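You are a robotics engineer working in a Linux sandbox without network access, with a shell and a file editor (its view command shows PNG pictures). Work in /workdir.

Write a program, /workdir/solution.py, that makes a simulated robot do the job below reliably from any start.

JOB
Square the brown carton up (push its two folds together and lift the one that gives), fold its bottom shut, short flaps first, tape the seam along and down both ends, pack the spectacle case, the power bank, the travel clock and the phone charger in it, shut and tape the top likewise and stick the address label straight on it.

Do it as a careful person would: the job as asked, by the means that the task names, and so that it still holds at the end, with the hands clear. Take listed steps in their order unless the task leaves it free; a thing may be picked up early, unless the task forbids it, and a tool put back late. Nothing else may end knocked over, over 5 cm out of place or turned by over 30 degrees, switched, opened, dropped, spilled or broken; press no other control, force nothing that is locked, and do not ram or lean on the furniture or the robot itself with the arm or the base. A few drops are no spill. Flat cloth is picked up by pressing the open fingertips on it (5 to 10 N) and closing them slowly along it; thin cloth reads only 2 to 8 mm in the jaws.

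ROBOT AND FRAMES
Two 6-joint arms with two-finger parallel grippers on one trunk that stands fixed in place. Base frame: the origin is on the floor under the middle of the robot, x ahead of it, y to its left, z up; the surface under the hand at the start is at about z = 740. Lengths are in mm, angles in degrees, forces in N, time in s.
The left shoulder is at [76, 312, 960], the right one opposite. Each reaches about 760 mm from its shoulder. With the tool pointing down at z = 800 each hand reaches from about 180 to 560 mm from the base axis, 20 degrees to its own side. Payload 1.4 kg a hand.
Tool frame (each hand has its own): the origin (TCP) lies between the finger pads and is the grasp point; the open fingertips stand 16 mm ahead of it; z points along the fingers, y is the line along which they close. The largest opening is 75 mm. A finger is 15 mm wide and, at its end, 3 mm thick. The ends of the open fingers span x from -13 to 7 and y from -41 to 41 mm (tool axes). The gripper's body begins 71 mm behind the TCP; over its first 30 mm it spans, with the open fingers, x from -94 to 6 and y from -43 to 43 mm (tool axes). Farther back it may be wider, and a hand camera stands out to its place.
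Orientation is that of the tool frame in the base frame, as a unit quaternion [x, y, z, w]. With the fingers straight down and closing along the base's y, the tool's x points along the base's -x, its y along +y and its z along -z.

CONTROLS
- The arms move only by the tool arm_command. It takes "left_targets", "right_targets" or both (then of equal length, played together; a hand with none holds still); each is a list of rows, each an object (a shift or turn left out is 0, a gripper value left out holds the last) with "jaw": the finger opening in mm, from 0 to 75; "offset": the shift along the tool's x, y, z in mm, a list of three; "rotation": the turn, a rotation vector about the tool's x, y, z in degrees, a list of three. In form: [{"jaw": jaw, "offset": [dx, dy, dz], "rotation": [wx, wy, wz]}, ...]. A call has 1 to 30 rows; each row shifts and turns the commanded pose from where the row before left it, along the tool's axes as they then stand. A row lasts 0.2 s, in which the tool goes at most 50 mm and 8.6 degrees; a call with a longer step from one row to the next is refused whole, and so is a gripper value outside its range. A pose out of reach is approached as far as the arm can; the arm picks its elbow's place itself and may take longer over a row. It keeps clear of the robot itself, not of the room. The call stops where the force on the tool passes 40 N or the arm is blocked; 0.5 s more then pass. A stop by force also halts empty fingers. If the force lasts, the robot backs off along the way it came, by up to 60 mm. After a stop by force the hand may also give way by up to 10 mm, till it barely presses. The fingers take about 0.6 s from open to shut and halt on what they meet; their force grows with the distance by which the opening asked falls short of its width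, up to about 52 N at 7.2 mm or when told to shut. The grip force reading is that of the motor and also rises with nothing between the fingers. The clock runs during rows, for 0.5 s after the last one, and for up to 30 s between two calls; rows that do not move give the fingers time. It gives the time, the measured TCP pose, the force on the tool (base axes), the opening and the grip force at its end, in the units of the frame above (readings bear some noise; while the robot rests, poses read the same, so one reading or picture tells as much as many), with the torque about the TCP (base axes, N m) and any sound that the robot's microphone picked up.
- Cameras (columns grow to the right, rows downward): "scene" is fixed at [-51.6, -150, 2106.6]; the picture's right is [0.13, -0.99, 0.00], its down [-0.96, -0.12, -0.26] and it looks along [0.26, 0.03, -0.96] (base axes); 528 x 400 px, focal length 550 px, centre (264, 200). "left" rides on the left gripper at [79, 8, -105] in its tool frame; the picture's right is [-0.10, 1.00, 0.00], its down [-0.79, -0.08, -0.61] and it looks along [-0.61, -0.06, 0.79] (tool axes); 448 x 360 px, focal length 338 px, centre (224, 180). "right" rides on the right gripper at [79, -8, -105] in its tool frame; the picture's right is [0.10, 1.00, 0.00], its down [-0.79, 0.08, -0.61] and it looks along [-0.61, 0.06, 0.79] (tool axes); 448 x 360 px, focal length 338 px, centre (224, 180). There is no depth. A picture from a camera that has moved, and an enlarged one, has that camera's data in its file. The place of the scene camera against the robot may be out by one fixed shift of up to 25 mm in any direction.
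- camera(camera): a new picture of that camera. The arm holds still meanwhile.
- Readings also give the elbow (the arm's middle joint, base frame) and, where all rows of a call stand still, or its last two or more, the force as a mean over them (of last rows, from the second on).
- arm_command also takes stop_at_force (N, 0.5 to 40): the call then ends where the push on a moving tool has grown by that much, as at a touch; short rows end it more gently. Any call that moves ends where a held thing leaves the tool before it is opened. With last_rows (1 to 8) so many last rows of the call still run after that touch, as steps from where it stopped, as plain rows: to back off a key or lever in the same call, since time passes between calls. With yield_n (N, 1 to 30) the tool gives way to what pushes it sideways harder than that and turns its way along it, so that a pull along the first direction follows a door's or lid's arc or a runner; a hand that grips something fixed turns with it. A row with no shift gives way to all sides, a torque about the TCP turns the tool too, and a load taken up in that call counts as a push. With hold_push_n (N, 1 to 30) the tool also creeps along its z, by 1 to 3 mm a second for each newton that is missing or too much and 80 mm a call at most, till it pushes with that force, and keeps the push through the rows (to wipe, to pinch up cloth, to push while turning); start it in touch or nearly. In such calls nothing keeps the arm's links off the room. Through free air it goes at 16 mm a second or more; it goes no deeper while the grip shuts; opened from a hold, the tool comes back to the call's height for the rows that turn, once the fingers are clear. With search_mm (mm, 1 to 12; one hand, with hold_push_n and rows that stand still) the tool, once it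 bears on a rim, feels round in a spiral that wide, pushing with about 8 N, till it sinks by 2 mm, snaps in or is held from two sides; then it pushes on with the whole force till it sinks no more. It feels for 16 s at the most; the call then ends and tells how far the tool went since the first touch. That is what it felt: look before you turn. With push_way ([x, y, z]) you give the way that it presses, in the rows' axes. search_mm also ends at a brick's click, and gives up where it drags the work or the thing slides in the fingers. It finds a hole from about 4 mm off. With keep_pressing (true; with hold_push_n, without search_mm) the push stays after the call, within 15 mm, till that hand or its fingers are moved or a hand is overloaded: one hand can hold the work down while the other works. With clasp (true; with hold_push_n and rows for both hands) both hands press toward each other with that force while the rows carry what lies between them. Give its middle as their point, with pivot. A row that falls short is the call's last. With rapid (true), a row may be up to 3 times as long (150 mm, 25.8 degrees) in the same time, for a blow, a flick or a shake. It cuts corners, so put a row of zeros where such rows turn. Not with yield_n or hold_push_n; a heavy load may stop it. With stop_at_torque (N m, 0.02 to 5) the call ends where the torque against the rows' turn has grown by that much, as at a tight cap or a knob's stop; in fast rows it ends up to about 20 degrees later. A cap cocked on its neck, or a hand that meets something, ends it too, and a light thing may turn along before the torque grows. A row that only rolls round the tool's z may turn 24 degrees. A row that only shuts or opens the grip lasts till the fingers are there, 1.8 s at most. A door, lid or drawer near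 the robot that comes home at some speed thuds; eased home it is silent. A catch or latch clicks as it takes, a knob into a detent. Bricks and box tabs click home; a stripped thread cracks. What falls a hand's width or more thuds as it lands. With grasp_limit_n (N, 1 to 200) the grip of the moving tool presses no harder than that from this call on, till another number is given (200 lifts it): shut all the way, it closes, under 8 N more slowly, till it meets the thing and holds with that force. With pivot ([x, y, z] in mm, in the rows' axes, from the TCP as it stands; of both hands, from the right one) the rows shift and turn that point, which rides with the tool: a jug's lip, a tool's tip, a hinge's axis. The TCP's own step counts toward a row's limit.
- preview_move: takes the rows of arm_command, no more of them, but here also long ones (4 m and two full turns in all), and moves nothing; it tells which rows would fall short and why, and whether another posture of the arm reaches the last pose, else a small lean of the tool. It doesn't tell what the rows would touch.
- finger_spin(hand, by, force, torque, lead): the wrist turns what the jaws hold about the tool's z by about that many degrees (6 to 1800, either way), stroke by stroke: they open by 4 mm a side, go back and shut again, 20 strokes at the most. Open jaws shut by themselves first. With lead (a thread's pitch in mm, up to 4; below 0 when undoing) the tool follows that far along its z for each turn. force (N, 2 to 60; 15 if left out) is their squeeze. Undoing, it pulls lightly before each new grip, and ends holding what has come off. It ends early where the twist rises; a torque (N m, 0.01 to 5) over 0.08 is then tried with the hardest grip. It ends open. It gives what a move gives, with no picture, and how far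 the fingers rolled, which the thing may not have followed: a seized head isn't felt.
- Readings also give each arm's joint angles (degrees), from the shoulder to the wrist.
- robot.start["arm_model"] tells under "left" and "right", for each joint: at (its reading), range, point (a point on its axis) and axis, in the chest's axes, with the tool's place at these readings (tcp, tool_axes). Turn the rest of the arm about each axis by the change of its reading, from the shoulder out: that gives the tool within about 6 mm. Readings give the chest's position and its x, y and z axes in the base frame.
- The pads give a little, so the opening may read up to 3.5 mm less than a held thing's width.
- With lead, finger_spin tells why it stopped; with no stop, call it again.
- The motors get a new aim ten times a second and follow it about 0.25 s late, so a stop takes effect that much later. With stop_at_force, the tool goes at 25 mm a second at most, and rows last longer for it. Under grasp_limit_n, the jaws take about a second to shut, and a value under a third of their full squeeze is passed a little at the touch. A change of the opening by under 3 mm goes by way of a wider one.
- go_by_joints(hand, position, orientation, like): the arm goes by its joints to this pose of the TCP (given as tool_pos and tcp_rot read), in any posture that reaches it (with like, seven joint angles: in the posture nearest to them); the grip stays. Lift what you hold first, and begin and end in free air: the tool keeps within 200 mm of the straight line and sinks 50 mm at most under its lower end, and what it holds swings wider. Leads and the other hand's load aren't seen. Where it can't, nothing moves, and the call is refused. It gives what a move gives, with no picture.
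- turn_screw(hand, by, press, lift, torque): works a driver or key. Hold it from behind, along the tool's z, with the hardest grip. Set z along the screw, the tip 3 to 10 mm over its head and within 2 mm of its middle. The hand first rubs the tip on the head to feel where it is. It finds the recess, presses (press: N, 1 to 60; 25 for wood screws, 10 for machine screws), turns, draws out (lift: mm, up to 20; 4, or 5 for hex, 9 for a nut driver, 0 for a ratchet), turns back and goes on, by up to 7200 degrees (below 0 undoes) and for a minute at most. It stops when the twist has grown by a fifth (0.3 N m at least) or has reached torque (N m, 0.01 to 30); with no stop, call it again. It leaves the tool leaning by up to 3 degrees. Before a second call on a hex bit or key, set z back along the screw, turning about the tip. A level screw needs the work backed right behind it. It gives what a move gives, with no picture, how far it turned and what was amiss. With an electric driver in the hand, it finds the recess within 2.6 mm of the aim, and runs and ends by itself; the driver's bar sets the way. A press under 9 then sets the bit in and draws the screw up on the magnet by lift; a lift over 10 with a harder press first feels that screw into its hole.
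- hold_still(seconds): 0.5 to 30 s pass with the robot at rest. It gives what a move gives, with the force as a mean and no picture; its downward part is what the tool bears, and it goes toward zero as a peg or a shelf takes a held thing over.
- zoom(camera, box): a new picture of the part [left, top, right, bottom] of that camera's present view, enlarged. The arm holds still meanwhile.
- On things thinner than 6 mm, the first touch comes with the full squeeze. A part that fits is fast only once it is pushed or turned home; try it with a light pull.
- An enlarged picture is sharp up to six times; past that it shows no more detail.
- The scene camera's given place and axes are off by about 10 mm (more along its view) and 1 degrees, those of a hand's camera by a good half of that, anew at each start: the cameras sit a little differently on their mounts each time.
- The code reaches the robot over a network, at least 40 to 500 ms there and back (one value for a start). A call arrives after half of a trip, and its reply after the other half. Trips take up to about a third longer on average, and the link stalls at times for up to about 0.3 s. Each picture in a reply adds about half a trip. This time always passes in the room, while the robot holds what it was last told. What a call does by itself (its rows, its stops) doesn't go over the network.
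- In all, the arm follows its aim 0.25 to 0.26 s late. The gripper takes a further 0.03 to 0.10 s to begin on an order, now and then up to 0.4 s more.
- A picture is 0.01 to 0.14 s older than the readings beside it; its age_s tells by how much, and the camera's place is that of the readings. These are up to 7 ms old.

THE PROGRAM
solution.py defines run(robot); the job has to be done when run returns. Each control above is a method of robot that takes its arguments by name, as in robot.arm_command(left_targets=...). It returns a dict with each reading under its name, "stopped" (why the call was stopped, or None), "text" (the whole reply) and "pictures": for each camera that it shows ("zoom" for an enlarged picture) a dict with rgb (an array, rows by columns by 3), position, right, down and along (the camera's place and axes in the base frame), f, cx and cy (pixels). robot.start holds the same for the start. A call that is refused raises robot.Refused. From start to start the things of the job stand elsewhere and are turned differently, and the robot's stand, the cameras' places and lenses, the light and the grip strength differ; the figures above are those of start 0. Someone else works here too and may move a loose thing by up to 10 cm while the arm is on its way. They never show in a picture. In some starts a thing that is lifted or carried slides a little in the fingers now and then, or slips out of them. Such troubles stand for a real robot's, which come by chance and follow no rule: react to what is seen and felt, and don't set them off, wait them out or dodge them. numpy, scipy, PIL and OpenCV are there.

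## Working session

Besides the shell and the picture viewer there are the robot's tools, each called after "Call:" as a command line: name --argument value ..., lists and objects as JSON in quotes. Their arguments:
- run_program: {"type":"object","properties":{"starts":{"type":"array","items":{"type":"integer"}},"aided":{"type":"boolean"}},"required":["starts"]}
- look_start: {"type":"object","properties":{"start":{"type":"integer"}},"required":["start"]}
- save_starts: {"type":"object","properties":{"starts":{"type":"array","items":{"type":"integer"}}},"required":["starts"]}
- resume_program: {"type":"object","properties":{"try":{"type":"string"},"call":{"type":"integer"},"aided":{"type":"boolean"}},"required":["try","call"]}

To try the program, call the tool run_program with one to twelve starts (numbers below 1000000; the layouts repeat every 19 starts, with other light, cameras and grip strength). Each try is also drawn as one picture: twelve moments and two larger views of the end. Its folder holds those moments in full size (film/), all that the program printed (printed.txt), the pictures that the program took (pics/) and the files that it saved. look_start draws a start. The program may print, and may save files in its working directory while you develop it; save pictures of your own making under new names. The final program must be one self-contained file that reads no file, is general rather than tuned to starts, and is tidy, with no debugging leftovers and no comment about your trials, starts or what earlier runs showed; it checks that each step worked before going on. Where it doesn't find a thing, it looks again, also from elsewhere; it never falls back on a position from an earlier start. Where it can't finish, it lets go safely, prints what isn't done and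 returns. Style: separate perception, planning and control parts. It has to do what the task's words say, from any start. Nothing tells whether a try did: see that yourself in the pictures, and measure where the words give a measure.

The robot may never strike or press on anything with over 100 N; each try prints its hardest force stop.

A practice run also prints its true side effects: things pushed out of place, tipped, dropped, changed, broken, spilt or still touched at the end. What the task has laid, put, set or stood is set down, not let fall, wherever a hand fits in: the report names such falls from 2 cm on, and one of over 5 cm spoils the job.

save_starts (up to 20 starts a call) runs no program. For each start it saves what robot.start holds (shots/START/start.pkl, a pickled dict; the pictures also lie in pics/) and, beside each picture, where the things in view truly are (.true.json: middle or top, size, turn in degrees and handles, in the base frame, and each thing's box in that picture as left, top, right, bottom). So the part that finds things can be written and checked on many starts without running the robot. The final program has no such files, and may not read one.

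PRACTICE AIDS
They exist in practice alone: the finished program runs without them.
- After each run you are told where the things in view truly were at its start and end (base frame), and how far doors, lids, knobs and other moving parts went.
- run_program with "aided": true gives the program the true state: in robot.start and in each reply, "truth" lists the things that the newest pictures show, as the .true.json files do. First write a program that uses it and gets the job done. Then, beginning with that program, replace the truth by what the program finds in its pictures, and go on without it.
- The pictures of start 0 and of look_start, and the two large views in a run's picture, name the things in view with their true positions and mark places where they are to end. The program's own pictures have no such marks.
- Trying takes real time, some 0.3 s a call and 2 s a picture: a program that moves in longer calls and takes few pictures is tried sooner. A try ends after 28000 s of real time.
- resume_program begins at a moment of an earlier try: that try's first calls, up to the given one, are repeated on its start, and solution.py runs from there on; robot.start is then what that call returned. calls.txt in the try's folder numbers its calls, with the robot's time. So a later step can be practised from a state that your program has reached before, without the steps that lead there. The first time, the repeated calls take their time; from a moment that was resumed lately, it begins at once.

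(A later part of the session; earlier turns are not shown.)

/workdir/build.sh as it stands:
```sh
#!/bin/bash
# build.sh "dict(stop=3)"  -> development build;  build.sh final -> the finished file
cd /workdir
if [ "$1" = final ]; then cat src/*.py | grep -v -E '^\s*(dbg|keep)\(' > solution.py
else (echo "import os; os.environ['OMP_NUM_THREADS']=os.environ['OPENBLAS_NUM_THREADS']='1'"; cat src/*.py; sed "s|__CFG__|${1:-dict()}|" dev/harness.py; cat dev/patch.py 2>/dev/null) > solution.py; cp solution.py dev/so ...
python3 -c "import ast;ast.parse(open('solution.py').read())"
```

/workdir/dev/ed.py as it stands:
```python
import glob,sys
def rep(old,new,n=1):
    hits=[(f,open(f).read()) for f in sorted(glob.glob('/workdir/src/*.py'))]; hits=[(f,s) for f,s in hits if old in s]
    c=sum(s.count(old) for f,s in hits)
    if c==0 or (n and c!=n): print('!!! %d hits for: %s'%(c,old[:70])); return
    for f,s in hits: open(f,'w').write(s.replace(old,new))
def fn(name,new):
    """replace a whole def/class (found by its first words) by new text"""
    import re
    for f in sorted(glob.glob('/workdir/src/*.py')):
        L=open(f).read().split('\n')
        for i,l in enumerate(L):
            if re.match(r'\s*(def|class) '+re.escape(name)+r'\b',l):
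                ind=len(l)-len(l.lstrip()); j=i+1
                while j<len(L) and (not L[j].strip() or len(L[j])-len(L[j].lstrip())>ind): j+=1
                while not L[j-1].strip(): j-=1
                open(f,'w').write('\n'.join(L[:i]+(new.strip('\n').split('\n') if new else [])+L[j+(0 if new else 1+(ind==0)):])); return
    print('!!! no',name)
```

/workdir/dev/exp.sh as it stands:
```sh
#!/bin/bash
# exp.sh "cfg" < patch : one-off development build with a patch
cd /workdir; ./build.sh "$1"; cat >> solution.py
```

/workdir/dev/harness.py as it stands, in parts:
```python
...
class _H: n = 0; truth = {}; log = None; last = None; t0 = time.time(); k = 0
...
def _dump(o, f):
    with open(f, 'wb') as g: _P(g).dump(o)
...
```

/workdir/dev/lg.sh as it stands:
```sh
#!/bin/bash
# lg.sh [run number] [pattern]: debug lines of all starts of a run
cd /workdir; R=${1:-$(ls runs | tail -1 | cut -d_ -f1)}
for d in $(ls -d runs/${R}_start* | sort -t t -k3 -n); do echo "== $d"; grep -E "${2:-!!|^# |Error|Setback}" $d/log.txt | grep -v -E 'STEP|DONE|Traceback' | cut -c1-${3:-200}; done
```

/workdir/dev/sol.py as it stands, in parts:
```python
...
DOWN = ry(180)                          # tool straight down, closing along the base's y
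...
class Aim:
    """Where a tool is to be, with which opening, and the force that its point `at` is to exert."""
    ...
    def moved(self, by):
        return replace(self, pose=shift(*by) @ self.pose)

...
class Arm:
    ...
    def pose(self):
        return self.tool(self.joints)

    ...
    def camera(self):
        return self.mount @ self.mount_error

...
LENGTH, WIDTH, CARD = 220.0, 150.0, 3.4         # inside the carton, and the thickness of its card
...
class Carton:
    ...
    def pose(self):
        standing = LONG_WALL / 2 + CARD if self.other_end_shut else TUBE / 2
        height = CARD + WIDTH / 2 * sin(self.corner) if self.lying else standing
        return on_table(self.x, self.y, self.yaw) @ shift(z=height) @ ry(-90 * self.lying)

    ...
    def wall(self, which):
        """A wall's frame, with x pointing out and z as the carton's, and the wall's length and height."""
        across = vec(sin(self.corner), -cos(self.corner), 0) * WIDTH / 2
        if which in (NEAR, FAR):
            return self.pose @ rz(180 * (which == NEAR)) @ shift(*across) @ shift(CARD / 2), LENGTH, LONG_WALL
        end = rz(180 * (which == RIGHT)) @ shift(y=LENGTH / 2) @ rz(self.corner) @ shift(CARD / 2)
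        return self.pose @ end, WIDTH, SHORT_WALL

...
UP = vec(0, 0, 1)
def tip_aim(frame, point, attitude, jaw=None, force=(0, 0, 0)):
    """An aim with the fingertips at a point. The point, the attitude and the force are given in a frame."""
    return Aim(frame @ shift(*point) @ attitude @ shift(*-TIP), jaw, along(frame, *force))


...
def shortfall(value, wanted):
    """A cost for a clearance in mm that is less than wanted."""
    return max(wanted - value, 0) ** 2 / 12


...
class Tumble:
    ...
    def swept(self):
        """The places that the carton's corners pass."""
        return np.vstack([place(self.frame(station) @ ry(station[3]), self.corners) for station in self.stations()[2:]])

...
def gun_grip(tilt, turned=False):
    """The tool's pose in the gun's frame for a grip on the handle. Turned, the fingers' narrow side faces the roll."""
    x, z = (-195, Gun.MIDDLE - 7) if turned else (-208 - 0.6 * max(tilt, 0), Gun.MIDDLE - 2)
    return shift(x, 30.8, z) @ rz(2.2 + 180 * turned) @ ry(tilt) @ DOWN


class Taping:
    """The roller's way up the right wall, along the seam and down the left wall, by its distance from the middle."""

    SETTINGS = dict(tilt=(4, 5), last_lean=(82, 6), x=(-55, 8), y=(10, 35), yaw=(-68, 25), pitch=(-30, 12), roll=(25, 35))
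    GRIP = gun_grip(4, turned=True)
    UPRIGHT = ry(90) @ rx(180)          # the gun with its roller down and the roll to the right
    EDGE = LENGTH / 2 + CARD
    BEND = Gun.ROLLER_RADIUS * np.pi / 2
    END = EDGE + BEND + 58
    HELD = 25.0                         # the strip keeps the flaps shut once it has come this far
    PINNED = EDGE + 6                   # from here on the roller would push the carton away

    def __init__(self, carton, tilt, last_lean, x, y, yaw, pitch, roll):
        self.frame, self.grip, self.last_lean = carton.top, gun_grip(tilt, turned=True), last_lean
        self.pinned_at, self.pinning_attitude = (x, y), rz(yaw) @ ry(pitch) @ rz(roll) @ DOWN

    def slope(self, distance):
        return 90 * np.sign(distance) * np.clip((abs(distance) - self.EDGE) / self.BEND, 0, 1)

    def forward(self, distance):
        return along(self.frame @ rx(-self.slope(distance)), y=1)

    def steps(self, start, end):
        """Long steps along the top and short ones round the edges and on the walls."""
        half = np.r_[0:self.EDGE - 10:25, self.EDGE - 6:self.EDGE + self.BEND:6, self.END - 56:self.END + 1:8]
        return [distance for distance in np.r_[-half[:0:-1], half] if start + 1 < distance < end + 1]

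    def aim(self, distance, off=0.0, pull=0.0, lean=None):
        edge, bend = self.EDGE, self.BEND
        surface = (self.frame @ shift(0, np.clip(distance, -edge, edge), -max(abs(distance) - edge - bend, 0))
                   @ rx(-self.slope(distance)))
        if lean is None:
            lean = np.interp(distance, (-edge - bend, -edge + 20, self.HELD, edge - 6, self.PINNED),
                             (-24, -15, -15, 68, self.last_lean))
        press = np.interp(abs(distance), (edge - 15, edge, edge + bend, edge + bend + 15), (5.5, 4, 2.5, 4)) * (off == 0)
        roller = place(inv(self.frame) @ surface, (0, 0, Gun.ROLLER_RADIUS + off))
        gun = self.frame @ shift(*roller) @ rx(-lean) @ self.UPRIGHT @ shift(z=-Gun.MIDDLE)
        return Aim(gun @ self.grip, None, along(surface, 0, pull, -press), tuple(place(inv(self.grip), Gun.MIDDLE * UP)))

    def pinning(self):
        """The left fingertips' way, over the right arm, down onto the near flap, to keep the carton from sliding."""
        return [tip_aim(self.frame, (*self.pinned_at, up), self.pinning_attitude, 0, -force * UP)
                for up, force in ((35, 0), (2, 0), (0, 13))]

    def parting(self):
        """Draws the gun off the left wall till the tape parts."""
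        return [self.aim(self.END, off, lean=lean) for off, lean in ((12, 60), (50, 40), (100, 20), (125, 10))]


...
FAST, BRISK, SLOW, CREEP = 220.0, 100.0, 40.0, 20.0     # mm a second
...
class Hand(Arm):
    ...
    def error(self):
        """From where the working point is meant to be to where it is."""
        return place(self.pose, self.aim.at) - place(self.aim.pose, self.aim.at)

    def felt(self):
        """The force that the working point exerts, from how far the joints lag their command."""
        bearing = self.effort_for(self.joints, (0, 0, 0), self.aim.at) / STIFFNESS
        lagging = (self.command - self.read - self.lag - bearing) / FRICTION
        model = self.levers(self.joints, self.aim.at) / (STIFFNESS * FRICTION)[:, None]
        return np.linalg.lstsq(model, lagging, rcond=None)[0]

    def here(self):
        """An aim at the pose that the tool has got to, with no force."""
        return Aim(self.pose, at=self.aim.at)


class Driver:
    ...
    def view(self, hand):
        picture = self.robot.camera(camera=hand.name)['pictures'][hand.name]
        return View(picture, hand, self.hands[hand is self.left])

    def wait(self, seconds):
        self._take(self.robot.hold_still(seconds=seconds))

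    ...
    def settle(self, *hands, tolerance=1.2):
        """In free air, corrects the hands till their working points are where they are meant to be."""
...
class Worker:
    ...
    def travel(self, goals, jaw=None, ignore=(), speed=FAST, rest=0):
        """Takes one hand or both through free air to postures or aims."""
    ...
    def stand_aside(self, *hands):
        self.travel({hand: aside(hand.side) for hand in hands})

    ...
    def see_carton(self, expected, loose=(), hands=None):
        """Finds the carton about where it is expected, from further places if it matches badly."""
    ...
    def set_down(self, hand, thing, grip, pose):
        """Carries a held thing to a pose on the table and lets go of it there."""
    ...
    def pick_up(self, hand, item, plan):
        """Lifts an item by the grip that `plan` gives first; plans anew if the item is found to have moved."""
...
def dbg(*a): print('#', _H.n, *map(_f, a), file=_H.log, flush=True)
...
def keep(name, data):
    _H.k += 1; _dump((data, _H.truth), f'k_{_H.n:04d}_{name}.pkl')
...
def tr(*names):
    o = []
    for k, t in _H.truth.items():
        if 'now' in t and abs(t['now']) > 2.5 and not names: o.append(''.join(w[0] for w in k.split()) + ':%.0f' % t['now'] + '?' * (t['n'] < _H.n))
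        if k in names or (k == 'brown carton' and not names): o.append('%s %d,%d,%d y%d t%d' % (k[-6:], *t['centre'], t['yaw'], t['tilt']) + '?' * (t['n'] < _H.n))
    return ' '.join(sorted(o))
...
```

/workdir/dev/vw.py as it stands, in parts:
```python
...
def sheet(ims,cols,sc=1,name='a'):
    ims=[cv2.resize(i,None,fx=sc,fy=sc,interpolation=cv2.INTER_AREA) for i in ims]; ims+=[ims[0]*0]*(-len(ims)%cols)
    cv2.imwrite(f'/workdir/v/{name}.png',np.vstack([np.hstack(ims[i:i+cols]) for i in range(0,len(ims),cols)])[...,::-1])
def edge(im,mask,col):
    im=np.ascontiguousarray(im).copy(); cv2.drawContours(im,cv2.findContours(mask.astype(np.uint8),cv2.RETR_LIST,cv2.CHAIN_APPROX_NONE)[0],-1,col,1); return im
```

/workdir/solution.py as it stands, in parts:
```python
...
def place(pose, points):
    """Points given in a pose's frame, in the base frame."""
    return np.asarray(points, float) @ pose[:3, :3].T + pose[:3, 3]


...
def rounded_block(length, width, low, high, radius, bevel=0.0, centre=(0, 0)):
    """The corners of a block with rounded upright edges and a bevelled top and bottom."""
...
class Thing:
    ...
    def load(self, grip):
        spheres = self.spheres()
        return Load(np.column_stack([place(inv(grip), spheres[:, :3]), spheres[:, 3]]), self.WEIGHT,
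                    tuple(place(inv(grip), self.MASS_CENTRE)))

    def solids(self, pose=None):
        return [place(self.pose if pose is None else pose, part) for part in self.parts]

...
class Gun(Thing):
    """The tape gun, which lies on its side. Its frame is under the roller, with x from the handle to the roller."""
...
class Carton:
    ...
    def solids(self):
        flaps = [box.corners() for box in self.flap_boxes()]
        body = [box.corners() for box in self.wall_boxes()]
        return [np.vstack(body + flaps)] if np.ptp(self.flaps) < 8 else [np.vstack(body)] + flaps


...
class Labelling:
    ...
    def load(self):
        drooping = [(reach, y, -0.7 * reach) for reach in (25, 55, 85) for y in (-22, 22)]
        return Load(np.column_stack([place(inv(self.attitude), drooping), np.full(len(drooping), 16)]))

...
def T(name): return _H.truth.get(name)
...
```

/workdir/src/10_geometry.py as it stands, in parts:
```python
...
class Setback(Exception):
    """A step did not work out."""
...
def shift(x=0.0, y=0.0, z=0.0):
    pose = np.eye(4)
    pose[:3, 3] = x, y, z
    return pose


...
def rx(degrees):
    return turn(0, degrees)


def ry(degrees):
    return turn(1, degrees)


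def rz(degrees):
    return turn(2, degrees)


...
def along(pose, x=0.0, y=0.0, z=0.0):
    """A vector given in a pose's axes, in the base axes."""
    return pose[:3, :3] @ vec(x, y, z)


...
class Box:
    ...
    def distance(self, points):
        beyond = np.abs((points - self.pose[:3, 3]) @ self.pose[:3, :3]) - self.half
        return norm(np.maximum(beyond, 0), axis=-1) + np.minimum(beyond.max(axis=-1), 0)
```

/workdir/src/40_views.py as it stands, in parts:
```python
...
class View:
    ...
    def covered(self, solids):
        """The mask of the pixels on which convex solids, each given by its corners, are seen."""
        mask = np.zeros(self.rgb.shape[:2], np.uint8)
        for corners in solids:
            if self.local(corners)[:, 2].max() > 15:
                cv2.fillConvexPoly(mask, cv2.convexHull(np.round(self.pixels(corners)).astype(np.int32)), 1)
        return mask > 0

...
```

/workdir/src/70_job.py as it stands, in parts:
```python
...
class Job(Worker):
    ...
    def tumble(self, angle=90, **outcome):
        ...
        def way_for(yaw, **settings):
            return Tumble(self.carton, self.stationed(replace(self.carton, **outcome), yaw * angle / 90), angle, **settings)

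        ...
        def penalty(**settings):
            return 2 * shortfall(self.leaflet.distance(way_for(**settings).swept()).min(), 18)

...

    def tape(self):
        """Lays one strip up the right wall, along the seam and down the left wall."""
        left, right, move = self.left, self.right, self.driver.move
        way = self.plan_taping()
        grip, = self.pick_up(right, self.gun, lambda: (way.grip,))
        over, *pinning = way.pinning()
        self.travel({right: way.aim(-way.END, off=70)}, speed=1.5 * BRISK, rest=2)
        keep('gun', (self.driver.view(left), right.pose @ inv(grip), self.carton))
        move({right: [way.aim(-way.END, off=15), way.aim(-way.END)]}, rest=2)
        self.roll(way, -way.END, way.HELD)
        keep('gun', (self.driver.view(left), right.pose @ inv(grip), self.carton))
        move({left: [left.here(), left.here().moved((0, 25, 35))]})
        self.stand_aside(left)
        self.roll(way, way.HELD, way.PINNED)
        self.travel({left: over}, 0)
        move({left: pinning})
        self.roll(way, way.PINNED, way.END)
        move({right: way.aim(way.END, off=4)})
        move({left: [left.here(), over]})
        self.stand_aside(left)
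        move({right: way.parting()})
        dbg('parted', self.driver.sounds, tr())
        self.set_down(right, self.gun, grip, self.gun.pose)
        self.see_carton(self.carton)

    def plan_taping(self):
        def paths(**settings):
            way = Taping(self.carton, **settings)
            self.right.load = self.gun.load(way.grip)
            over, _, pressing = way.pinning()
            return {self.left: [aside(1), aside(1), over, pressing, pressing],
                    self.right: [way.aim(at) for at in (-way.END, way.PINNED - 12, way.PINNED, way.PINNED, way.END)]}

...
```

```bash
cd /workdir && dev/lg.sh "" '!!|^# ' 250 | sed -E 's/ (bw|lw|rw|lbf|rbf):[0-9]+\??//g'
```

```text
== runs/070_start9
# 166 station (np.float64(404.4746103406784), -122.0, 1.5)
# 166 tumble {middle=-20.0 short_by=0.0 x=0.0 z=0.0 turning_x=0.0 yaw=0.0} 21.8  pen21.8
# 169 span 235.3 [-1.1  3.4 -2.8] [ 0.5 -1.3  1.2] bbf:53 carton 312,-104,895 y-98 t90 fbf:53
# 170 turned 234.6 [-0.1  2.1 -2. ] [ 0.6 -1.7 -0.5] bbf:53 carton 328,-127,882 y-90 t90 fbf:53
# 171 down 234.9 [-1.   2.9 -2.8] [-1.4 -1.2 -0.4] bbf:53 carton 326,-126,867 y-90 t90 fbf:53
# 175 carton 0.9 405,-122/0.4 c91.0 f[52 51 88 88] err [2.8 1.5 0. ] | bbf:53 carton 326,-125,866 y-90 t90 fbf:53
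# 175 hold {tilt=42.0} 0.0 
# 177 hold [-1.5  0.5 -3.3] bbf:53 carton 326,-125,866 y-90 t90 fbf:53
# 178 hold [-4.   2.8 -5.2] bbf:75 carton 325,-125,866 y-90 t90 fbf:73
# 179 hold [-2.8  4.3 -3.9] bbf:90 carton 326,-124,866 y-90 t90 fbf:90
# 180 hold [-4.2  4.3  2.1] bbf:90 carton 328,-124,866 y-90 t90 fbf:91
# 182 carton 0.9 405,-122/-0.7 c91.0 f[90 90 90 90] err [0.1 1.4 0. ] | bbf:90 carton 328,-124,866 y-90 t90 fbf:91
# 183 taping {tilt=4.7 last_lean=82.0 x=-55.4 y=10.9 yaw=-75.2 pitch=-26.9 roll=25.8} 0.3 
# 185 spot tape gun 0.6 388,-595/18 err 2.8,1.1/-1.5
# 188 grasp [ 0.5  0.6 -0.3]
# 195 roll -182.2 [  -4.8 -119.7  -50.4] 0.4 0.0 [ 1.2  4.  -1. ] [] 0 bbf:90 carton 328,-124,866 y-90 t90 fbf:91
196 arm r[398,-353,1046] w22 bbf:90 carton 328,-124,866 y-90 t90 fbf:91 !! heard: rip
# 196 roll -174.2 [  -5.1 -119.9  -42.5] 0.5 0.1 [ 1.4  4.1 -0.9] ['rip'] 1 bbf:90 carton 328,-124,866 y-90 t90 fbf:91
# 197 roll -166.2 [  -5.  -120.2  -34.8] 0.8 0.1 [ 1.2  3.9 -0.6] ['rip'] 1 bbf:90 carton 328,-124,866 y-90 t90 fbf:91
198 arm r[398,-352,1062] w22 bbf:90 carton 328,-124,866 y-90 t90 fbf:91 !! heard: rip
# 198 roll -158.2 [  -5.5 -119.5  -26.5] 0.5 0.1 [ 1.   3.7 -0.2] ['rip', 'rip'] 2 bbf:90 carton 328,-124,866 y-90 t90 fbf:91
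# 199 roll -150.2 [  -5.1 -120.5  -18.6] 0.6 0.2 [ 1.5  4.  -0.5] ['rip', 'rip'] 2 bbf:90 carton 328,-124,866 y-90 t90 fbf:91
# 200 roll -142.2 [  -5.7 -119.8  -12. ] 2.0 0.3 [0.7 3.1 0.2] ['rip', 'rip'] 2 bbf:90 carton 328,-124,866 y-90 t90 fbf:91
# 201 roll -134.2 [  -4.3 -120.1   -3.3] 1.3 0.4 [0.5 2.3 0. ] ['rip', 'rip'] 2 bbf:90 carton 328,-124,866 y-90 t90 fbf:91
# 202 roll -131.4 [  -4.2 -120.7   -0.2] 0.7 0.4 [ 1.5  2.7 -0.9] ['rip', 'rip'] 2 bbf:90 carton 328,-124,866 y-90 t90 fbf:91
# 203 roll -125.4 [  -9.2 -120.4   -2.9] 6.2 0.8 [ 2.1  3.4 -2.2] ['rip', 'rip'] 2 bbf:90 carton 328,-124,866 y-90 t90 fbf:91
# 204 roll -119.4 [ -16.5 -120.6   -9.6] 10.9 1.4 [ 1.8  3.  -1.8] ['rip', 'rip'] 2 bbf:90 carton 328,-124,866 y-90 t90 fbf:91
# 205 roll -113.4 [ -25.3 -120.8  -20.4] 7.4 1.9 [ 3.   3.  -3.3] ['rip', 'rip'] 2 bbf:90 carton 328,-124,866 y-90 t90 fbf:91
# 206 roll -107.4 [ -28.3 -120.5  -25.4] 13.1 2.7 [ 1.8  3.3 -2. ] ['rip', 'rip'] 2 bbf:90 carton 328,-124,866 y-90 t90 fbf:91
# 207 roll -100.0 [ -31.5 -120.4  -30.2] 20.4 3.0 [ 2.   4.6 -3.1] ['rip', 'rip'] 2 bbf:90 carton 328,-124,866 y-90 t90 fbf:91
# 208 roll -75.0 [ -34.3 -118.7  -38.7] 43.7 3.0 [ 0.2  6.1 -1.1] ['rip', 'rip'] 2 bbf:90 carton 328,-124,866 y-90 t90 fbf:91
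# 209 roll -50.0 [ -37.6 -114.2  -49.8] 64.2 3.0 [-2.2  7.1  2. ] ['rip', 'rip'] 2 bbf:90 carton 328,-124,866 y-90 t90 fbf:91
# 210 roll -25.0 [ -40.7 -109.5  -53.3] 84.5 3.0 [-1.4  8.8  0.3] ['rip', 'rip'] 2 bbf:90 carton 328,-124,866 y-90 t90 fbf:91
# 211 roll 0.0 [ -50.3 -104.3  -62.1] 104.3 3.0 [-1.7  9.9  1.2] ['rip', 'rip'] 2 bbf:90 carton 325,-121,866 y-92 t90 fbf:91
# 212 roll 25.0 [-60.2 -94.6 -71.1] 119.6 3.0 [-1.3 10.3  1.5] ['rip', 'rip'] 2 bbf:90 carton 321,-115,866 y-94 t90 fbf:91
216 arm r[395,-94,1097] w22 bbf:53 carton 337,7,889 y-106 t89 fbf:53 !! heard: snap
# 216 roll 50.0 [-25.4 -12.2 -16.1] 62.2 3.0 [-0.2  3.1 -0.1] ['rip', 'rip', 'snap'] 3 bbf:53 carton 337,7,889 y-106 t89 fbf:53
# 217 roll 75.0 [-18.1  26.5  39. ] 48.5 3.0 [ 7.2  2.7 -9.8] ['rip', 'rip', 'snap'] 3 bbf:53 carton 339,33,904 y-108 t85 fbf:53
# 218 roll 100.0 [-26.7  71.3  64.2] 28.7 3.0 [ 5.9  2.  -9.7] ['rip', 'rip', 'snap'] 3 bbf:53 carton 334,89,908 y-130 t76 fbf:53
# 219 roll 107.4 [-27.4  88.2  76.5] 19.2 3.0 [  5.6   0.6 -10.2] ['rip', 'rip', 'snap'] 3 bbf:53 carton 333,96,905 y-137 t74 fbf:53
# 220 roll 113.4 [-18.6 107.7  89.1] 5.7 3.0 [  5.2  -2.5 -11.7] ['rip', 'rip', 'snap'] 3 bbf:53 carton 332,100,904 y-144 t72 fbf:53
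# 221 roll 119.4 [ -2.2 126.6  95.8] 34.3 3.0 [  3.   -4.2 -11.5] ['rip', 'rip', 'snap'] 3 bbf:53 carton 335,102,907 y-151 t75 fbf:53
223 arm l[335,-72,894] w0 bbf:53 carton 336,100,908 y-154 t76 fbf:53 !! the left forearm leant on something, up to 5 N
# 224 roll 125.4 [ -0.9 132.2  93.5] 68.5 3.0 [ 2.6 -8.  -8.8] ['rip', 'rip', 'snap'] 3 bbf:53 carton 336,101,908 y-155 t76 fbf:53
# 225 roll 131.4 [ -2.  132.7  92.8] 91.2 3.0 [  2.9  -7.6 -10.4] ['rip', 'rip', 'snap'] 3 bbf:53 carton 336,100,908 y-156 t75 fbf:53
# 226 roll 134.2 [ -2.  132.7  92.7] 94.7 3.0 [  2.9  -8.  -10.4] ['rip', 'rip', 'snap'] 3 bbf:53 carton 336,100,907 y-157 t75 fbf:53
# 227 roll 142.2 [ -2.  133.5  90.8] 100.8 3.0 [  3.1  -8.8 -10.8] ['rip', 'rip', 'snap'] 3 bbf:53 carton 336,100,907 y-158 t75 fbf:53
# 228 roll 150.2 [ -2.  133.4  90.1] 108.1 3.0 [  3.1  -9.2 -11. ] ['rip', 'rip', 'snap'] 3 bbf:53 carton 336,100,907 y-159 t75 fbf:53
# 229 roll 158.2 [ -2.  133.4  89.9] 115.9 3.0 [  3.1  -9.1 -11.4] ['rip', 'rip', 'snap'] 3 bbf:53 carton 336,100,907 y-160 t75 fbf:53
# 230 roll 166.2 [ -1.6 134.1  90. ] 124.0 3.0 [  3.3  -9.  -11.8] ['rip', 'rip', 'snap'] 3 bbf:53 carton 336,100,906 y-161 t75 fbf:53
# 231 roll 174.2 [ -1.5 135.8  88.6] 130.6 3.0 [  3.5  -9.2 -12.2] ['rip', 'rip', 'snap'] 3 bbf:53 carton 336,100,906 y-163 t75 fbf:53
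# 232 roll 182.2 [  0.7 138.5  86.3] 136.3 3.0 [  3.4  -9.  -12.7] ['rip', 'rip', 'snap'] 3 bbf:53 carton 335,100,905 y-166 t75 fbf:53
# 233 roll 190.2 [  2.3 143.5  82.2] 140.2 3.0 [  3.8  -9.7 -13.1] ['rip', 'rip', 'snap'] 3 bbf:53 carton 334,100,903 y-170 t74 fbf:53
# 237 parted ['rip', 'rip', 'snap'] bbf:53 carton 332,77,903 y-127 t82 fbf:53
# 248 carton 0.8 420,-67/1.8 c91.0 f[90 90 90 90] err [ 2.3 -5.7  0. ] | bbf:53 carton 341,-65,866 y-89 t90 fbf:53
```

```bash
cd /workdir; for r in 035 036 037; do echo "== $r"; awk '/^def run/,0' runs/${r}_start9/solution.py | grep -E 'go\(|for ' | grep -v 'def go' | cut -c1-260; grep -E '^[0-9]+ r' runs/${r}_start9/printed.txt | sed -E 's/ (bw|lw|rw|lbf|rbf|btf|ftf|bbf|fbf|ltf|rtf):[-0-9.]+//g; s/ p[-0-9,]+ e[-0-9,]+ r[-0-9,]+//' | cut -c1-110 | tail -22; done
```

```text
== 035
    go(-40,868,-25); go(-12,868,-25); go(-12,868,-25,(4,0),wait=3)
    go(-12,895,-25,(3,2)); go(-12,918,-25,(3,2)); go(-10,930,-25,(0,2)); go(5,932,-20,(2,0)); go(15,930,-20,(2,-6)); z()
    go(70,930,-20,(2,-6));go(140,930,-20,(2,-6)); z()
    L.go(left=(L.pose('left')[0],L.pose('left')[1]),step=10); L.mv('left',d=[0,20,30],step=8); L.mv('left',d=[0,100,30]); print(L.n,L.ang())
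    go(140,945,-20); RL=rx(-65)@rz(-90)@DOWN
    L.go(**{h:(L.cmd[h][0]+[0,-90,0],L.cmd[h][1]) for h in SIDE},step=8); print(L.n,L.ang(),L.extra())
    go(180,930,0,(2,-6));go(215,930,20,(2,-6)); L.cam('left'); print(L.ang())
    go(222,930,65,(2,-4)); go(236,926,70,(2,-1)); go(240,910,70,(0,-2)); L.cam('left'); go(239,890,70,(-1,-2)); go(239,860,70,(-1,-2)); L.cam('left')
    for phi in(60,50,40,30): go(240,858,phi,(0,-2))
    go(270,858,30); L.cam('left'); go(290,1000,0); L.cam('left'); print(L.ang())
== 036
        p=L.cam('left') if not hasattr(L,'lp') else L.lp; L.lp=p; u=proj(p,(427,-60,900)); L.call('zoom',camera='left',box=[int(v) for v in(u[0]-62,u[1]-50,u[0]+62,u[1]+50)])
    go(150,930,-10,(0,-5));go(200,930,10,(0,-5)); go(205,930,65,(0,-4)); go(220,930,70,(0,-3))
    go(234,927,70,(0,-1)); go(240,912,70); z(); go(239,890,70); go(239,860,70); z()
    for phi in(60,50,40,30): go(239,858,phi)
    z(); go(270,858,30); go(290,1000,0); z(); print(L.ang())
    go(-150,1030,0,step=25);L.zoomat((427,-180,900),150)
== 037
    go(222,930,78,(0,-3))
    L.go(left=lean('left',p,R,(0,0,-15)),step=8); print(L.st('left'),L.extra())
    go(232,927,78,(-.5,-2)); go(238,918,78,(-1,0)); go(239,905,75,(-1,0)); go(239,890,72,(-2,0)); go(239,875,70,(-3,0)); go(239,860,70,(-4,0));go(239,845,70,(-5,0))
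    for y in(239,250,260,270,285): go(y,850,70-(y-239)/3)
```

```bash
cd /workdir && for r in 035 037; do echo "== $r"; awk '/^def run/,0' runs/${r}_start9/solution.py | grep -E 'def at|W=|Gun\(' | cut -c1-200; grep -E '\[' runs/${r}_start9/printed.txt | sed -E 's/ (bw|lw|rw|lbf|rbf|btf|ftf|bbf|fbf|ltf|rtf):[-0-9.]+//g; s/ p[-0-9,]+ e[-0-9,]+ r[-0-9,]+//' | cut -c1-100 | head -18; done; cat src/40_views.py | sed -n 1,75p; dev/py <<'EOF'
ims=[]
for f in sorted(glob.glob('/workdir/runs/070_start9/k_*gun.pkl')):
    (v,g,c),T=load(f); gun=Gun(); im=edge(v.rgb,v.covered(gun.solids(g)+[place(g,rounded_block(24,24,4,54,12))]),(0,255,0)); ims.append(im); print(place(g,(-141.5,51,29)),T['red tape gun'])
sheet(ims,2,1.2)
EOF
```

```text
== 035
    c=L.truth['inside']; T.psi=c['yaw']+90; T.W=A(*c['top'][:2],0)+rz(T.psi)@[0,-113,0]; print('!',T.W,T.psi)
    if 'dry' in sys.argv[0]: T.W=A(427,-296,0)
165 (-40, 868, -25, (0, 0)) [ -2 -41 870] true [ -3 -36 874] [22 -2  0] F [ 0  2 -1] [357.0, -90.0] 
166 (-12, 868, -25, (0, 0)) [ -2 -14 867] true [ -2 -12 870] [22 -2 -1] F [ 3 -2 -2] [357.0, -90.0] 
167 (-12, 868, -25, (4, 0)) [ -3 -11 867] true [ -5 -12 870] [22 -2  0] F [ 1 -6 -2] [357.0, -89.0] 
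168 (-12, 895, -25, (3, 2)) [  9 -11 906] true [  6 -11 908] [22 -4  0] F [ 1 -6 -4] [357.0, -89.0] 
169 (-12, 918, -25, (3, 2)) [  0  15 937] true [ -3  15 939] [26 -4  3] F [ 0 -2 -8] [357.0, -89.0] 
170 (-10, 930, -25, (0, 2)) [  8   1 950] true [  5   1 951] [23 -5  1] F [ 2 -1 -4] [357.0, -89.0] 
171 (5, 932, -20, (2, 0)) [ -7  26 938] true [-10  26 938] [19 -2  2] F [-1 -1 -8] [357.0, -89.0] 
172 (15, 930, -20, (2, -6)) [-17  29 926] true [-16  30 929] [18 -1  2] F [ 1 -2  5] [357.0, -89.0] 
174 (70, 930, -20, (2, -6)) [ -6  89 928] true [ -6  88 930] [19 -1  2] F [-3 -2 -2] [357.0, -89.0] 
175 (140, 930, -20, (2, -6)) [ -6 157 930] true [ -6 154 930] [17 -1  2] F [-3 -6 -2] [357.0, -89.0]
180 (140, 945, -20, (0, 0)) [ -1 148 941] true [ -1 146 939] [16 -2  0] F [-3 -2 -8] [347.0, -90.0] 
! [ 427. -291.    0.] 0.0
186 (180, 930, 0, (2, -6)) [  1 204 930] true [  6 204 930] [-1 -3  2] F [ 1 -3  2] [350.0, -178.0] 
187 (215, 930, 20, (2, -6)) [-12 250 896] true [ -4 248 895] [-22   0   6] F [ 1  0 -4] [350.0, -193
189 (222, 930, 65, (2, -4)) [ 16 259 893] true [ 35 262 892] [-62  -6   5] F [ -4 -15  -4] [350.0, -
190 (236, 926, 70, (2, -1)) [ 13 254 904] true [ 33 257 903] [-64  -6   4] F [-3 -9 -3] [350.0, -193
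191 (240, 910, 70, (0, -2)) [ 14 255 903] true [ 34 257 903] [-65  -6   4] F [ 0 -4 -2] [350.0, -193
193 (239, 890, 70, (-1, -2)) [ 14 255 903] true [ 34 257 903] [-65  -6   4] F [-2 -7 -2] [350.0, -19
== 037
190 (222, 930, 78, (0, -3)) [ -2 233 911] true [ 19 238 912] [-80  -5   4] F [ 1  6 -3] [350.0, -181
! clear 81 28 [50.3 41.2 56.4 52.4 90.2 45.3]
194 (232, 927, 78, (-0.5, -2)) [ -8 234 908] true [ 11 236 911] [-83  -3   3] F [-4 -7 -3] [351.0, -
195 (238, 918, 78, (-1, 0)) [-15 233 920] true [  3 233 925] [-86  -2   2] F [-4 -6 -3] [351.0, -181
196 (239, 905, 75, (-1, 0)) [-14 234 909] true [  5 236 910] [-84  -2   2] F [ 2  2 -5] [351.0, -181
197 (239, 890, 72, (-2, 0)) [-12 233 890] true [  7 236 891] [-80  -3   3] F [ 4 18 -6] [351.0, -181
198 (239, 875, 70, (-3, 0)) [-10 234 876] true [  8 236 881] [-79  -4   4] F [ 1  9 -5] [351.0, -181
199 (239, 860, 70, (-4, 0)) [-12 235 865] true [  5 237 874] [-78  -3   3] F [-2  5 -1] [351.0, -182
200 (239, 845, 70, (-5, 0)) [-11 234 846] true [  5 230 863] [-80  -4   4] F [-2  0 -1] [351.0, -187
201 (239, 850, 70.0, (0, 0)) [-14 230 856] true [  7 244 862] [-75  -3   3] F [-3 -9 -3] [351.0, -18
202 (250, 850, 66.33333333333333, (0, 0)) [-11 245 856] true [  8 259 849] [-70  -3   2] F [ 0 -4 -5
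203 (260, 850, 63.0, (0, 0)) [-11 248 850] true [  8 254 846] [-72  -3   2] F [ 0 -2 -6] [351.0, -18
204 (270, 850, 59.666666666666664, (0, 0)) [-12 246 852] true [  6 248 850] [-74  -3   2] F [ 0 -2 -
205 (285, 850, 54.666666666666664, (0, 0)) [-12 246 852] true [  6 248 850] [-74  -3   2] F [ 0 -2 -
# ======================================================================================================
# PERCEPTION
# ======================================================================================================

FINGER_OUTLINE = ((7, 16), (-3, 16), (-15, 0), (-45, -30), (-94, -45), (-94, -60), (7, -60))


def grown(mask, pixels):
    disc = cv2.getStructuringElement(cv2.MORPH_ELLIPSE, (2 * pixels + 1,) * 2)
    return cv2.dilate(mask.astype(np.uint8), disc) > 0


class View:
    """A hand camera's picture with the camera's true pose and the part of it that the robot hides."""

    def __init__(self, picture, arm, other):
        self.rgb = np.array(picture['rgb'], np.uint8)
        self.focal, self.centre = picture['f'], vec(picture['cx'], picture['cy']) - 0.5
        self.arm, self.mount = arm, arm.mount_in(picture)
        self.joints_less_offsets = arm.joints - arm.offsets
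        self.pose = self._kinds = None
        self.locate()
        self.hidden = self._robot_mask(arm, other)

    def locate(self):
        """Works out the camera's pose by the arm's present calibration."""
        self.pose = self.arm.tool(self.joints_less_offsets + self.arm.offsets) @ self.mount @ self.arm.mount_error

    def local(self, points):
        return (points - self.pose[:3, 3]) @ self.pose[:3, :3]

    def pixels(self, points):
        local = self.local(points)
        return self.centre + self.focal * local[..., :2] / np.maximum(local[..., 2:], 15)

    def bearings(self, pixels):
        flat = (np.asarray(pixels, float) - self.centre) / self.focal
        return unit(np.concatenate([flat, np.ones_like(flat[..., :1])], axis=-1))

    def at_height(self, pixels, z):
        rays = self.bearings(pixels) @ self.pose[:3, :3].T
        return self.pose[:3, 3] + rays * (z - self.pose[2, 3]) / np.minimum(rays[..., 2:], -0.05)

    def shows(self, points):
        """Which points lie in the part of the picture that the robot leaves free."""
        free = sampled((~self.hidden).astype(np.uint8), self.pixels(points).reshape(1, -1, 2))
        return (free.reshape(points.shape[:-1]) > 0) & (self.local(points)[..., 2] > 50)

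    def coloured(self, colours):
        """The mask of the pixels that have one of the named colours."""
        if self._kinds is None:
            tint = tints(cv2.GaussianBlur(self.rgb.astype(np.float32), (0, 0), 0.9)) - self.arm.table_tint
            nearest = np.argmin([(tint[..., 0] - a) ** 2 + (tint[..., 1] - b) ** 2 for a, b in COLOURS.values()], axis=0)
            warmer_than_table = tint[..., 0] - tint[..., 1] > 0.08 - 0.12 * np.minimum(tint[..., 2], 0)
            nearest = np.where(nearest < 2, warmer_than_table, nearest)     # shadows warm the table's colour too
            neutral = np.abs(tint[..., :2] - COLOURS['white']).max(axis=-1) < 0.17
            self._kinds = np.where(neutral & (tint[..., 2] < -0.62), len(COLOURS), nearest).astype(np.uint8)
        return np.isin([*COLOURS, 'black'], colours)[self._kinds]

    def covered(self, solids):
        """The mask of the pixels on which convex solids, each given by its corners, are seen."""
        mask = np.zeros(self.rgb.shape[:2], np.uint8)
        for corners in solids:
            if self.local(corners)[:, 2].max() > 15:
                cv2.fillConvexPoly(mask, cv2.convexHull(np.round(self.pixels(corners)).astype(np.int32)), 1)
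        return mask > 0

    def _robot_mask(self, arm, other):
        solids = [place(arm.pose, [(x, sign * (arm.width / 2 + out * (8 - 0.3 * z)), z)
                                   for x, z in FINGER_OUTLINE for out in (0, 1)]) for sign in (-1, 1)]
        solids.append(Box(arm.pose @ shift(-44, 0, -69), vec(50, 48, 11)).corners())
        ball = unit(np.vstack([CUBE, np.eye(3), -np.eye(3)]))
        solids += [centre + 1.25 * radius * ball for centre, radius in zip(*other.spheres(other.joints))]
        pixels = np.indices(self.rgb.shape[1::-1]).T[2::4, 2::4]
        on_deck = DECK.distance(self.at_height(pixels, DECK.pose[2, 3] + DECK.half[2])) < 1
[ 399.7 -421.1  967.9] {'name': 'red tape gun', 'centre': [393.0, -423.0, 968.0], 'size': [307.0, 125.0, 58.0], 'yaw': 83.0, 'tilt': 92, 'foot_top_z': [802.0, 1135.0], 'handles': [[389.0, -442.0, 1061.0]], 'n': 193}
[ 370.9 -251.4  990.7] {'name': 'red tape gun', 'centre': [363.0, -259.0, 988.0], 'size': [307.0, 125.0, 58.0], 'yaw': -133.0, 'tilt': 79, 'foot_top_z': [821.0, 1155.0], 'handles': [[385.0, -221.0, 1072.0]], 'n': 213}
```

View /workdir/v/a.png

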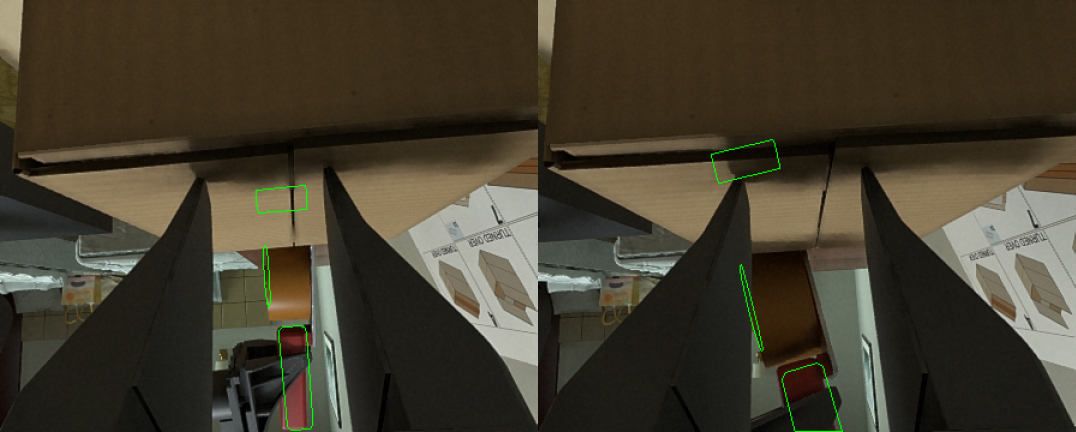

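```bash
cd /workdir && python3 - <<'EOF'
import sys; sys.path.insert(0,'dev')
from ed import *
fn('Taping','''
class Taping:
    """The roller's way up the right wall, along the seam and down the left wall.

    The soft arm cannot press on an edge without slipping off it, so the roller rounds each edge as its push fades.
    """

    SETTINGS = dict(tilt=(4, 5), last_lean=(82, 6), x=(-55, 8), y=(10, 35), yaw=(-68, 25), pitch=(-30, 12), roll=(25, 35))
    GRIP = gun_grip(4, turned=True)
    UPRIGHT = ry(90) @ rx(180)          # the gun with its roller down and the roll to the right
    EDGE = LENGTH / 2 + CARD
    WALL, TOP, LOW = EDGE + Gun.ROLLER_RADIUS, Gun.ROLLER_RADIUS, -58.0     # places of the roller's axis

    def __init__(self, carton, tilt, last_lean, x, y, yaw, pitch, roll):
        self.frame, self.grip, self.last_lean = carton.top, gun_grip(tilt, turned=True), last_lean
        self.pinned_at, self.pinning_attitude = (x, y), rz(yaw) @ ry(pitch) @ rz(roll) @ DOWN

    def aim(self, y, z, lean, along_seam=0.0, down=0.0):
        gun = self.frame @ shift(0, y, z) @ rx(-lean) @ self.UPRIGHT @ shift(z=-Gun.MIDDLE)
        roller = tuple(place(inv(self.grip), Gun.MIDDLE * UP))
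        return Aim(gun @ self.grip, None, along(self.frame, 0, along_seam, -down), roller)

    def approach(self):
        return [self.aim(-self.WALL - off, self.LOW, -24) for off in (70, 12)]

    def up_the_wall(self):
        return [self.aim(-self.WALL, z, lean, push) for z, lean, push
                in ((self.LOW, -24, 0), (self.LOW, -24, 4.5), (-20, -24, 4.5), (-6, -20, 3))]

    def onto_the_top(self):
        return [self.aim(10 - self.EDGE, self.TOP + 3, -16), self.aim(16 - self.EDGE, self.TOP, -15, down=5.5)]

    def first_half(self):
        """As far as is needed for the strip to keep the flaps shut."""
        return [self.aim(25, self.TOP, -15, down=5.5)]

    def second_half(self):
        return [self.aim(self.EDGE - 30, self.TOP, 55, down=5.5)]

    def off_the_top(self):
        return [self.aim(self.EDGE - 8, self.TOP, 74, down=2.5), self.aim(self.WALL + 1, -7, self.last_lean)]

    def down_the_wall(self):
        return [self.aim(self.WALL, z, self.last_lean, -4) for z in (-12, self.LOW)]

    def parting(self):
        """Draws the gun off the left wall till the tape parts."""
        return [self.aim(self.WALL + off, self.LOW, lean)
                for off, lean in ((4, self.last_lean), (12, 60), (50, 40), (100, 20), (125, 10))]

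    def pinning(self):
        """The left fingertips' way, over the right arm, down onto the near flap, to keep the carton from sliding."""
        return [tip_aim(self.frame, (*self.pinned_at, up), self.pinning_attitude, 0, -force * UP)
                for up, force in ((35, 0), (2, 0), (0, 13))]
''')
fn('roll','''
    def roll(self, aims, speed=SLOW):
        """Rolls the gun along a part of its way and makes sure that the roller has got there."""
        self.driver.move({self.right: aims}, speed, rest=1)
        dbg('roll', place(inv(self.carton.top), place(self.right.pose, self.right.aim.at)), self.right.error(), ''.join(s[0] for s in self.driver.sounds), tr())
        if norm(self.right.error()) > 20:
            raise Setback('the roller left its way')
''')
fn('tape','''
    def tape(self):
        """Lays one strip up the right wall, along the seam and down the left wall."""
        left, right, move = self.left, self.right, self.driver.move
        way = self.plan_taping()
        self.pick_up(right, self.gun, lambda: (way.grip,))
        (far, near), (over, *pinning), (easing, *parting) = way.approach(), way.pinning(), way.parting()
        self.travel({right: far}, speed=1.5 * BRISK)
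        move({right: near})
        self.driver.settle(right, tolerance=1.5)
        keep('gun', (self.driver.view(left), right.pose @ inv(way.grip), self.carton))
        self.roll(way.up_the_wall())
        self.roll(way.onto_the_top(), CREEP)
        self.roll(way.first_half())
        keep('gun', (self.driver.view(left), right.pose @ inv(way.grip), self.carton))
        move({left: [left.here(), left.here().moved((0, 25, 35))]})
        self.stand_aside(left)
        self.roll(way.second_half())
        self.roll(way.off_the_top(), CREEP)
        self.travel({left: over}, 0)
        move({left: pinning})
        self.roll(way.down_the_wall(), 1.5 * CREEP)
        move({right: easing})
        move({left: [left.here(), over]})
        self.stand_aside(left)
        self.roll(parting)
        self.set_down(right, self.gun, way.grip, self.gun.pose)
        self.see_carton(self.carton)
''')
rep('''                    self.right: [way.aim(at) for at in (-way.END, way.PINNED - 12, way.PINNED, way.PINNED, way.END)]}''',
'''                    self.right: [way.up_the_wall()[1], *way.off_the_top(), *way.down_the_wall()]}''')
rep("return 2 * shortfall(self.leaflet.distance(way_for(**settings).swept()).min(), 18)","return 2 * shortfall(self.leaflet.distance(way_for(**settings).swept()).min(), 8 + angle / 9)")
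EOF
cat > dev/l <<'EOF'
#!/bin/bash
# short log of the last run
/workdir/dev/lg.sh "$1" "${2:-!!|^# }" 260 | sed -E 's/ (bw|rw|lbf|rbf):[0-9]+\??//g; s/\[ +/[/g; s/  +/ /g' | grep -v '!! heard: [a-z, ]*$' | cut -c1-${3:-170}
EOF
chmod +x dev/l; ./build.sh "dict(stop=10)"
```

```text
(no output)
```

Call:
resume_program --try "070_start9" --call 183 --aided true

```text
start 9: the program ran to its end; ended at 426 s after 15 calls; force stops 0; side effects: lost carton back bottom is still touched; lost carton front bottom is still touched; lost gun is still touched; picture: runs/071_start9/film.png
truly, at the start (base frame, mm): spectacle case middle [219.0, 194.0, 757.0], turned 149.0 degrees; brown carton inside top [295.0, -145.0, 818.0], turned -90.0 degrees; power bank middle [363.0, 45.0, 751.0], turned 102.0 degrees; travel clock middle [380.0, 220.0, 753.0], turned 115.0 degrees; phone charger middle [497.0, 243.0, 754.0], turned 21.0 degrees; address label middle [510.0, 120.0, 815.0], turned -90.0 degrees; brown carton left bottom flap middle [255.0, -110.0, 748.0], turned to 0.0 degrees (shut 90.0, open 0.0); brown carton left wall middle [340.0, -110.0, 748.0], turned to 2.0 degrees (shut 90.0, open 0.0); brown carton front bottom flap middle [251.0, -145.0, 742.0], turned to 0.0 degrees (shut 90.0, open 0.0); brown carton left top flap middle [425.0, -110.0, 748.0], turned to 0.0 degrees (shut 90.0, open 0.0); brown carton back wall middle [340.0, -295.0, 751.0], turned to 178.0 degrees (shut 90.0, open 0.0); brown carton back bottom flap middle [251.0, -295.0, 751.0], turned to 0.0 degrees (shut 90.0, open 0.0); brown carton front top flap middle [429.0, -145.0, 742.0], turned to 0.0 degrees (shut 90.0, open 0.0); brown carton back top flap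 middle [429.0, -295.0, 751.0], turned to 0.0 degrees (shut 90.0, open 0.0); carton leaflet middle [569.0, -210.0, 883.0], turned -90.0 degrees; label feeder middle [536.0, 120.0, 777.0], turned -90.0 degrees
truly, at the end (base frame, mm): brown carton middle [328.0, -124.0, 866.0], turned -90.0 degrees; spectacle case middle [219.0, 194.0, 757.0], turned 149.0 degrees; brown carton inside top [405.0, -125.0, 911.0], turned -90.0 degrees; power bank middle [327.0, 312.0, 751.0], turned 134.0 degrees; travel clock middle [380.0, 220.0, 753.0], turned 115.0 degrees; address label middle [510.0, 120.0, 815.0], turned -90.0 degrees; brown carton left bottom flap middle [406.0, -49.0, 911.0], turned to 93.9 degrees (shut 90.0, open 0.0); brown carton left wall middle [405.0, -11.0, 866.0], turned to 91.2 degrees (shut 90.0, open 0.0); red tape gun middle [374.0, -322.0, 1013.0], turned 118.0 degrees; brown carton front bottom flap middle [366.0, -125.0, 917.0], turned to 90.7 degrees (shut 90.0, open 0.0); brown carton back bottom flap middle [443.0, -122.0, 917.0], turned to 90.5 degrees (shut 90.0, open 0.0); brown carton right bottom flap middle [404.0, -197.0, 908.0], turned to 97.7 degrees (shut 90.0, open 0.0); brown carton front top flap middle [328.0, -124.0, 778.0], turned to -0.5 degrees (shut 90.0, open 0.0); brown carton right wall middle [404.0, -235.0, 866.0], turned to 91.2 degrees (shut 90.0, open 0.0); label feeder middle [536.0, 120.0, 777.0], turned -90.0 degrees; carton leaflet middle [569.0, -210.0, 883.0], turned -90.0 degrees
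truly, parts that move: brown carton left bottom flap turns from 90 (shut) to 0 (open) degrees: 0 at the start, 0 to 93.9 on the way, 93.9 at the end; brown carton left wall turns from 90 (shut) to 0 (open) degrees: 2 at the start, 2 to 91.4 on the way, 91.2 at the end; brown carton front bottom flap turns from 90 (shut) to 0 (open) degrees: 0 at the start, 0 to 90.7 on the way, 90.7 at the end; brown carton left top flap turns from 90 (shut) to 0 (open) degrees: 0 at the start, 0 to 1.2 on the way, 1.1 at the end; brown carton back wall turns from 90 (shut) to 0 (open) degrees: 178 at the start, 88.6 to 178 on the way, 88.8 at the end; brown carton back bottom flap turns from 90 (shut) to 0 (open) degrees: 0 at the start, 0 to 90.5 on the way, 90.5 at the end; brown carton front top flap turns from 90 (shut) to 0 (open) degrees: 0 at the start, -0.5 to 0.2 on the way, -0.5 at the end; brown carton back top flap turns from 90 (shut) to 0 (open) degrees: 0 at the start, 0 to 2.5 on the way, 2.5 at the end
FAIL 9 taping the bottom 198 Setback('the roller left its way')
real 105 cpu 4
```

```bash
cd /workdir && dev/l; dev/py <<'EOF'
f=sorted(glob.glob(sorted(glob.glob('/workdir/runs/*'))[-1]+'/k_*carton.pkl'))
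(e,views,loose,found),T=load(f[-1]); sheet([v.rgb for v in views[:2]],2,1.4)
EOF
```

```text
== runs/071_start9
# 183 taping {tilt=4.2 last_lean=83.9 x=-55.3 y=9.6 yaw=-75.2 pitch=-24.2 roll=18.1} 0.6 
# 185 spot tape gun 0.6 388,-595/17 err 3.0,1.1/-1.6
# 188 grasp [0.3 1.1 -1.2]
# 197 roll [-6.2 -119.7 -7.4] [-6.1 5.7 -1.4] r bbf:90 carton 328,-124,866 y-90 t90 fbf:91 lw:91
# 198 roll [-34.7 -120.1 -31.1] [-35. -22.3 -43.1] rr bbf:90 carton 328,-124,866 y-90 t90 fbf:91 lw:91Traceback (most recent call last):
  File "/tmp/_s8885.py", line 3, in <module>
    (e,views,loose,found),T=load(f[-1]); sheet([v.rgb for v in views[:2]],2,1.4)
                                 ~^^^^
IndexError: list index out of range
```

```bash
cd /workdir && cat >> dev/harness.py <<'EOF'
def snap(job, name):
    job.driver.wait(0.5); _dump((job, 0, _H.n, _H.truth), f'/workdir/states/{name}.pkl'); print(name, '@', _H.n)
def zoom_at(job, camera, point, half, name):
    p = job.driver.robot.camera(camera=camera)['pictures'][camera]; d = np.array(point) - p['position']; z = d @ p['along']
    u, v, h = p['cx'] + p['f'] * (d @ p['right']) / z, p['cy'] + p['f'] * (d @ p['down']) / z, p['f'] * half / z
    H, W = np.shape(p['rgb'])[:2]; box = [int(max(u - h, 0)), int(max(v - .8 * h, 0)), int(min(u + h, W)), int(min(v + .8 * h, H))]
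    cv2.imwrite(f'z_{name}.png', np.array(job.driver.robot.zoom(camera=camera, box=box)['pictures']['zoom']['rgb'], np.uint8)[..., ::-1])
EOF
dev/exp.sh "dict(stop=10)" <<'EOF'
def patch(job):
    def tape():
        s=job; left, right, move = s.left, s.right, s.driver.move
        s.way=way = s.plan_taping(); s.pick_up(right, s.gun, lambda: (way.grip,)); far, near=way.approach()
        s.travel({right: far}, speed=150); move({right: near}); s.driver.settle(right, tolerance=1.5); snap(job,'tape0')
        def show(tag):
            s.driver.robot.camera(camera='scene'); g=right.pose@inv(way.grip); t=T('red tape gun'); F=inv(s.carton.top)
            dbg(tag,place(F@g,(0,0,29)),'centre true-calc',t['centre']-place(g,(-141.5,51,29)),'low',t['foot_top_z'][0]-918,'yaw',t['yaw'],t['tilt'],right.felt(),''.join(x[0] for x in s.driver.sounds))
        show('near'); s.roll(way.up_the_wall()); show('wall')
        for z in (0,5,10,15,20,25):
            move({right:way.aim(-way.WALL,z,-20,3)},CREEP,rest=1); show(z)
            if right.error()[1]>14: break
        zoom_at(s,'left',place(s.carton.top,(0,-113,10)),60,'a')
    job.tape=tape
EOF
```

```text
(no output)
```

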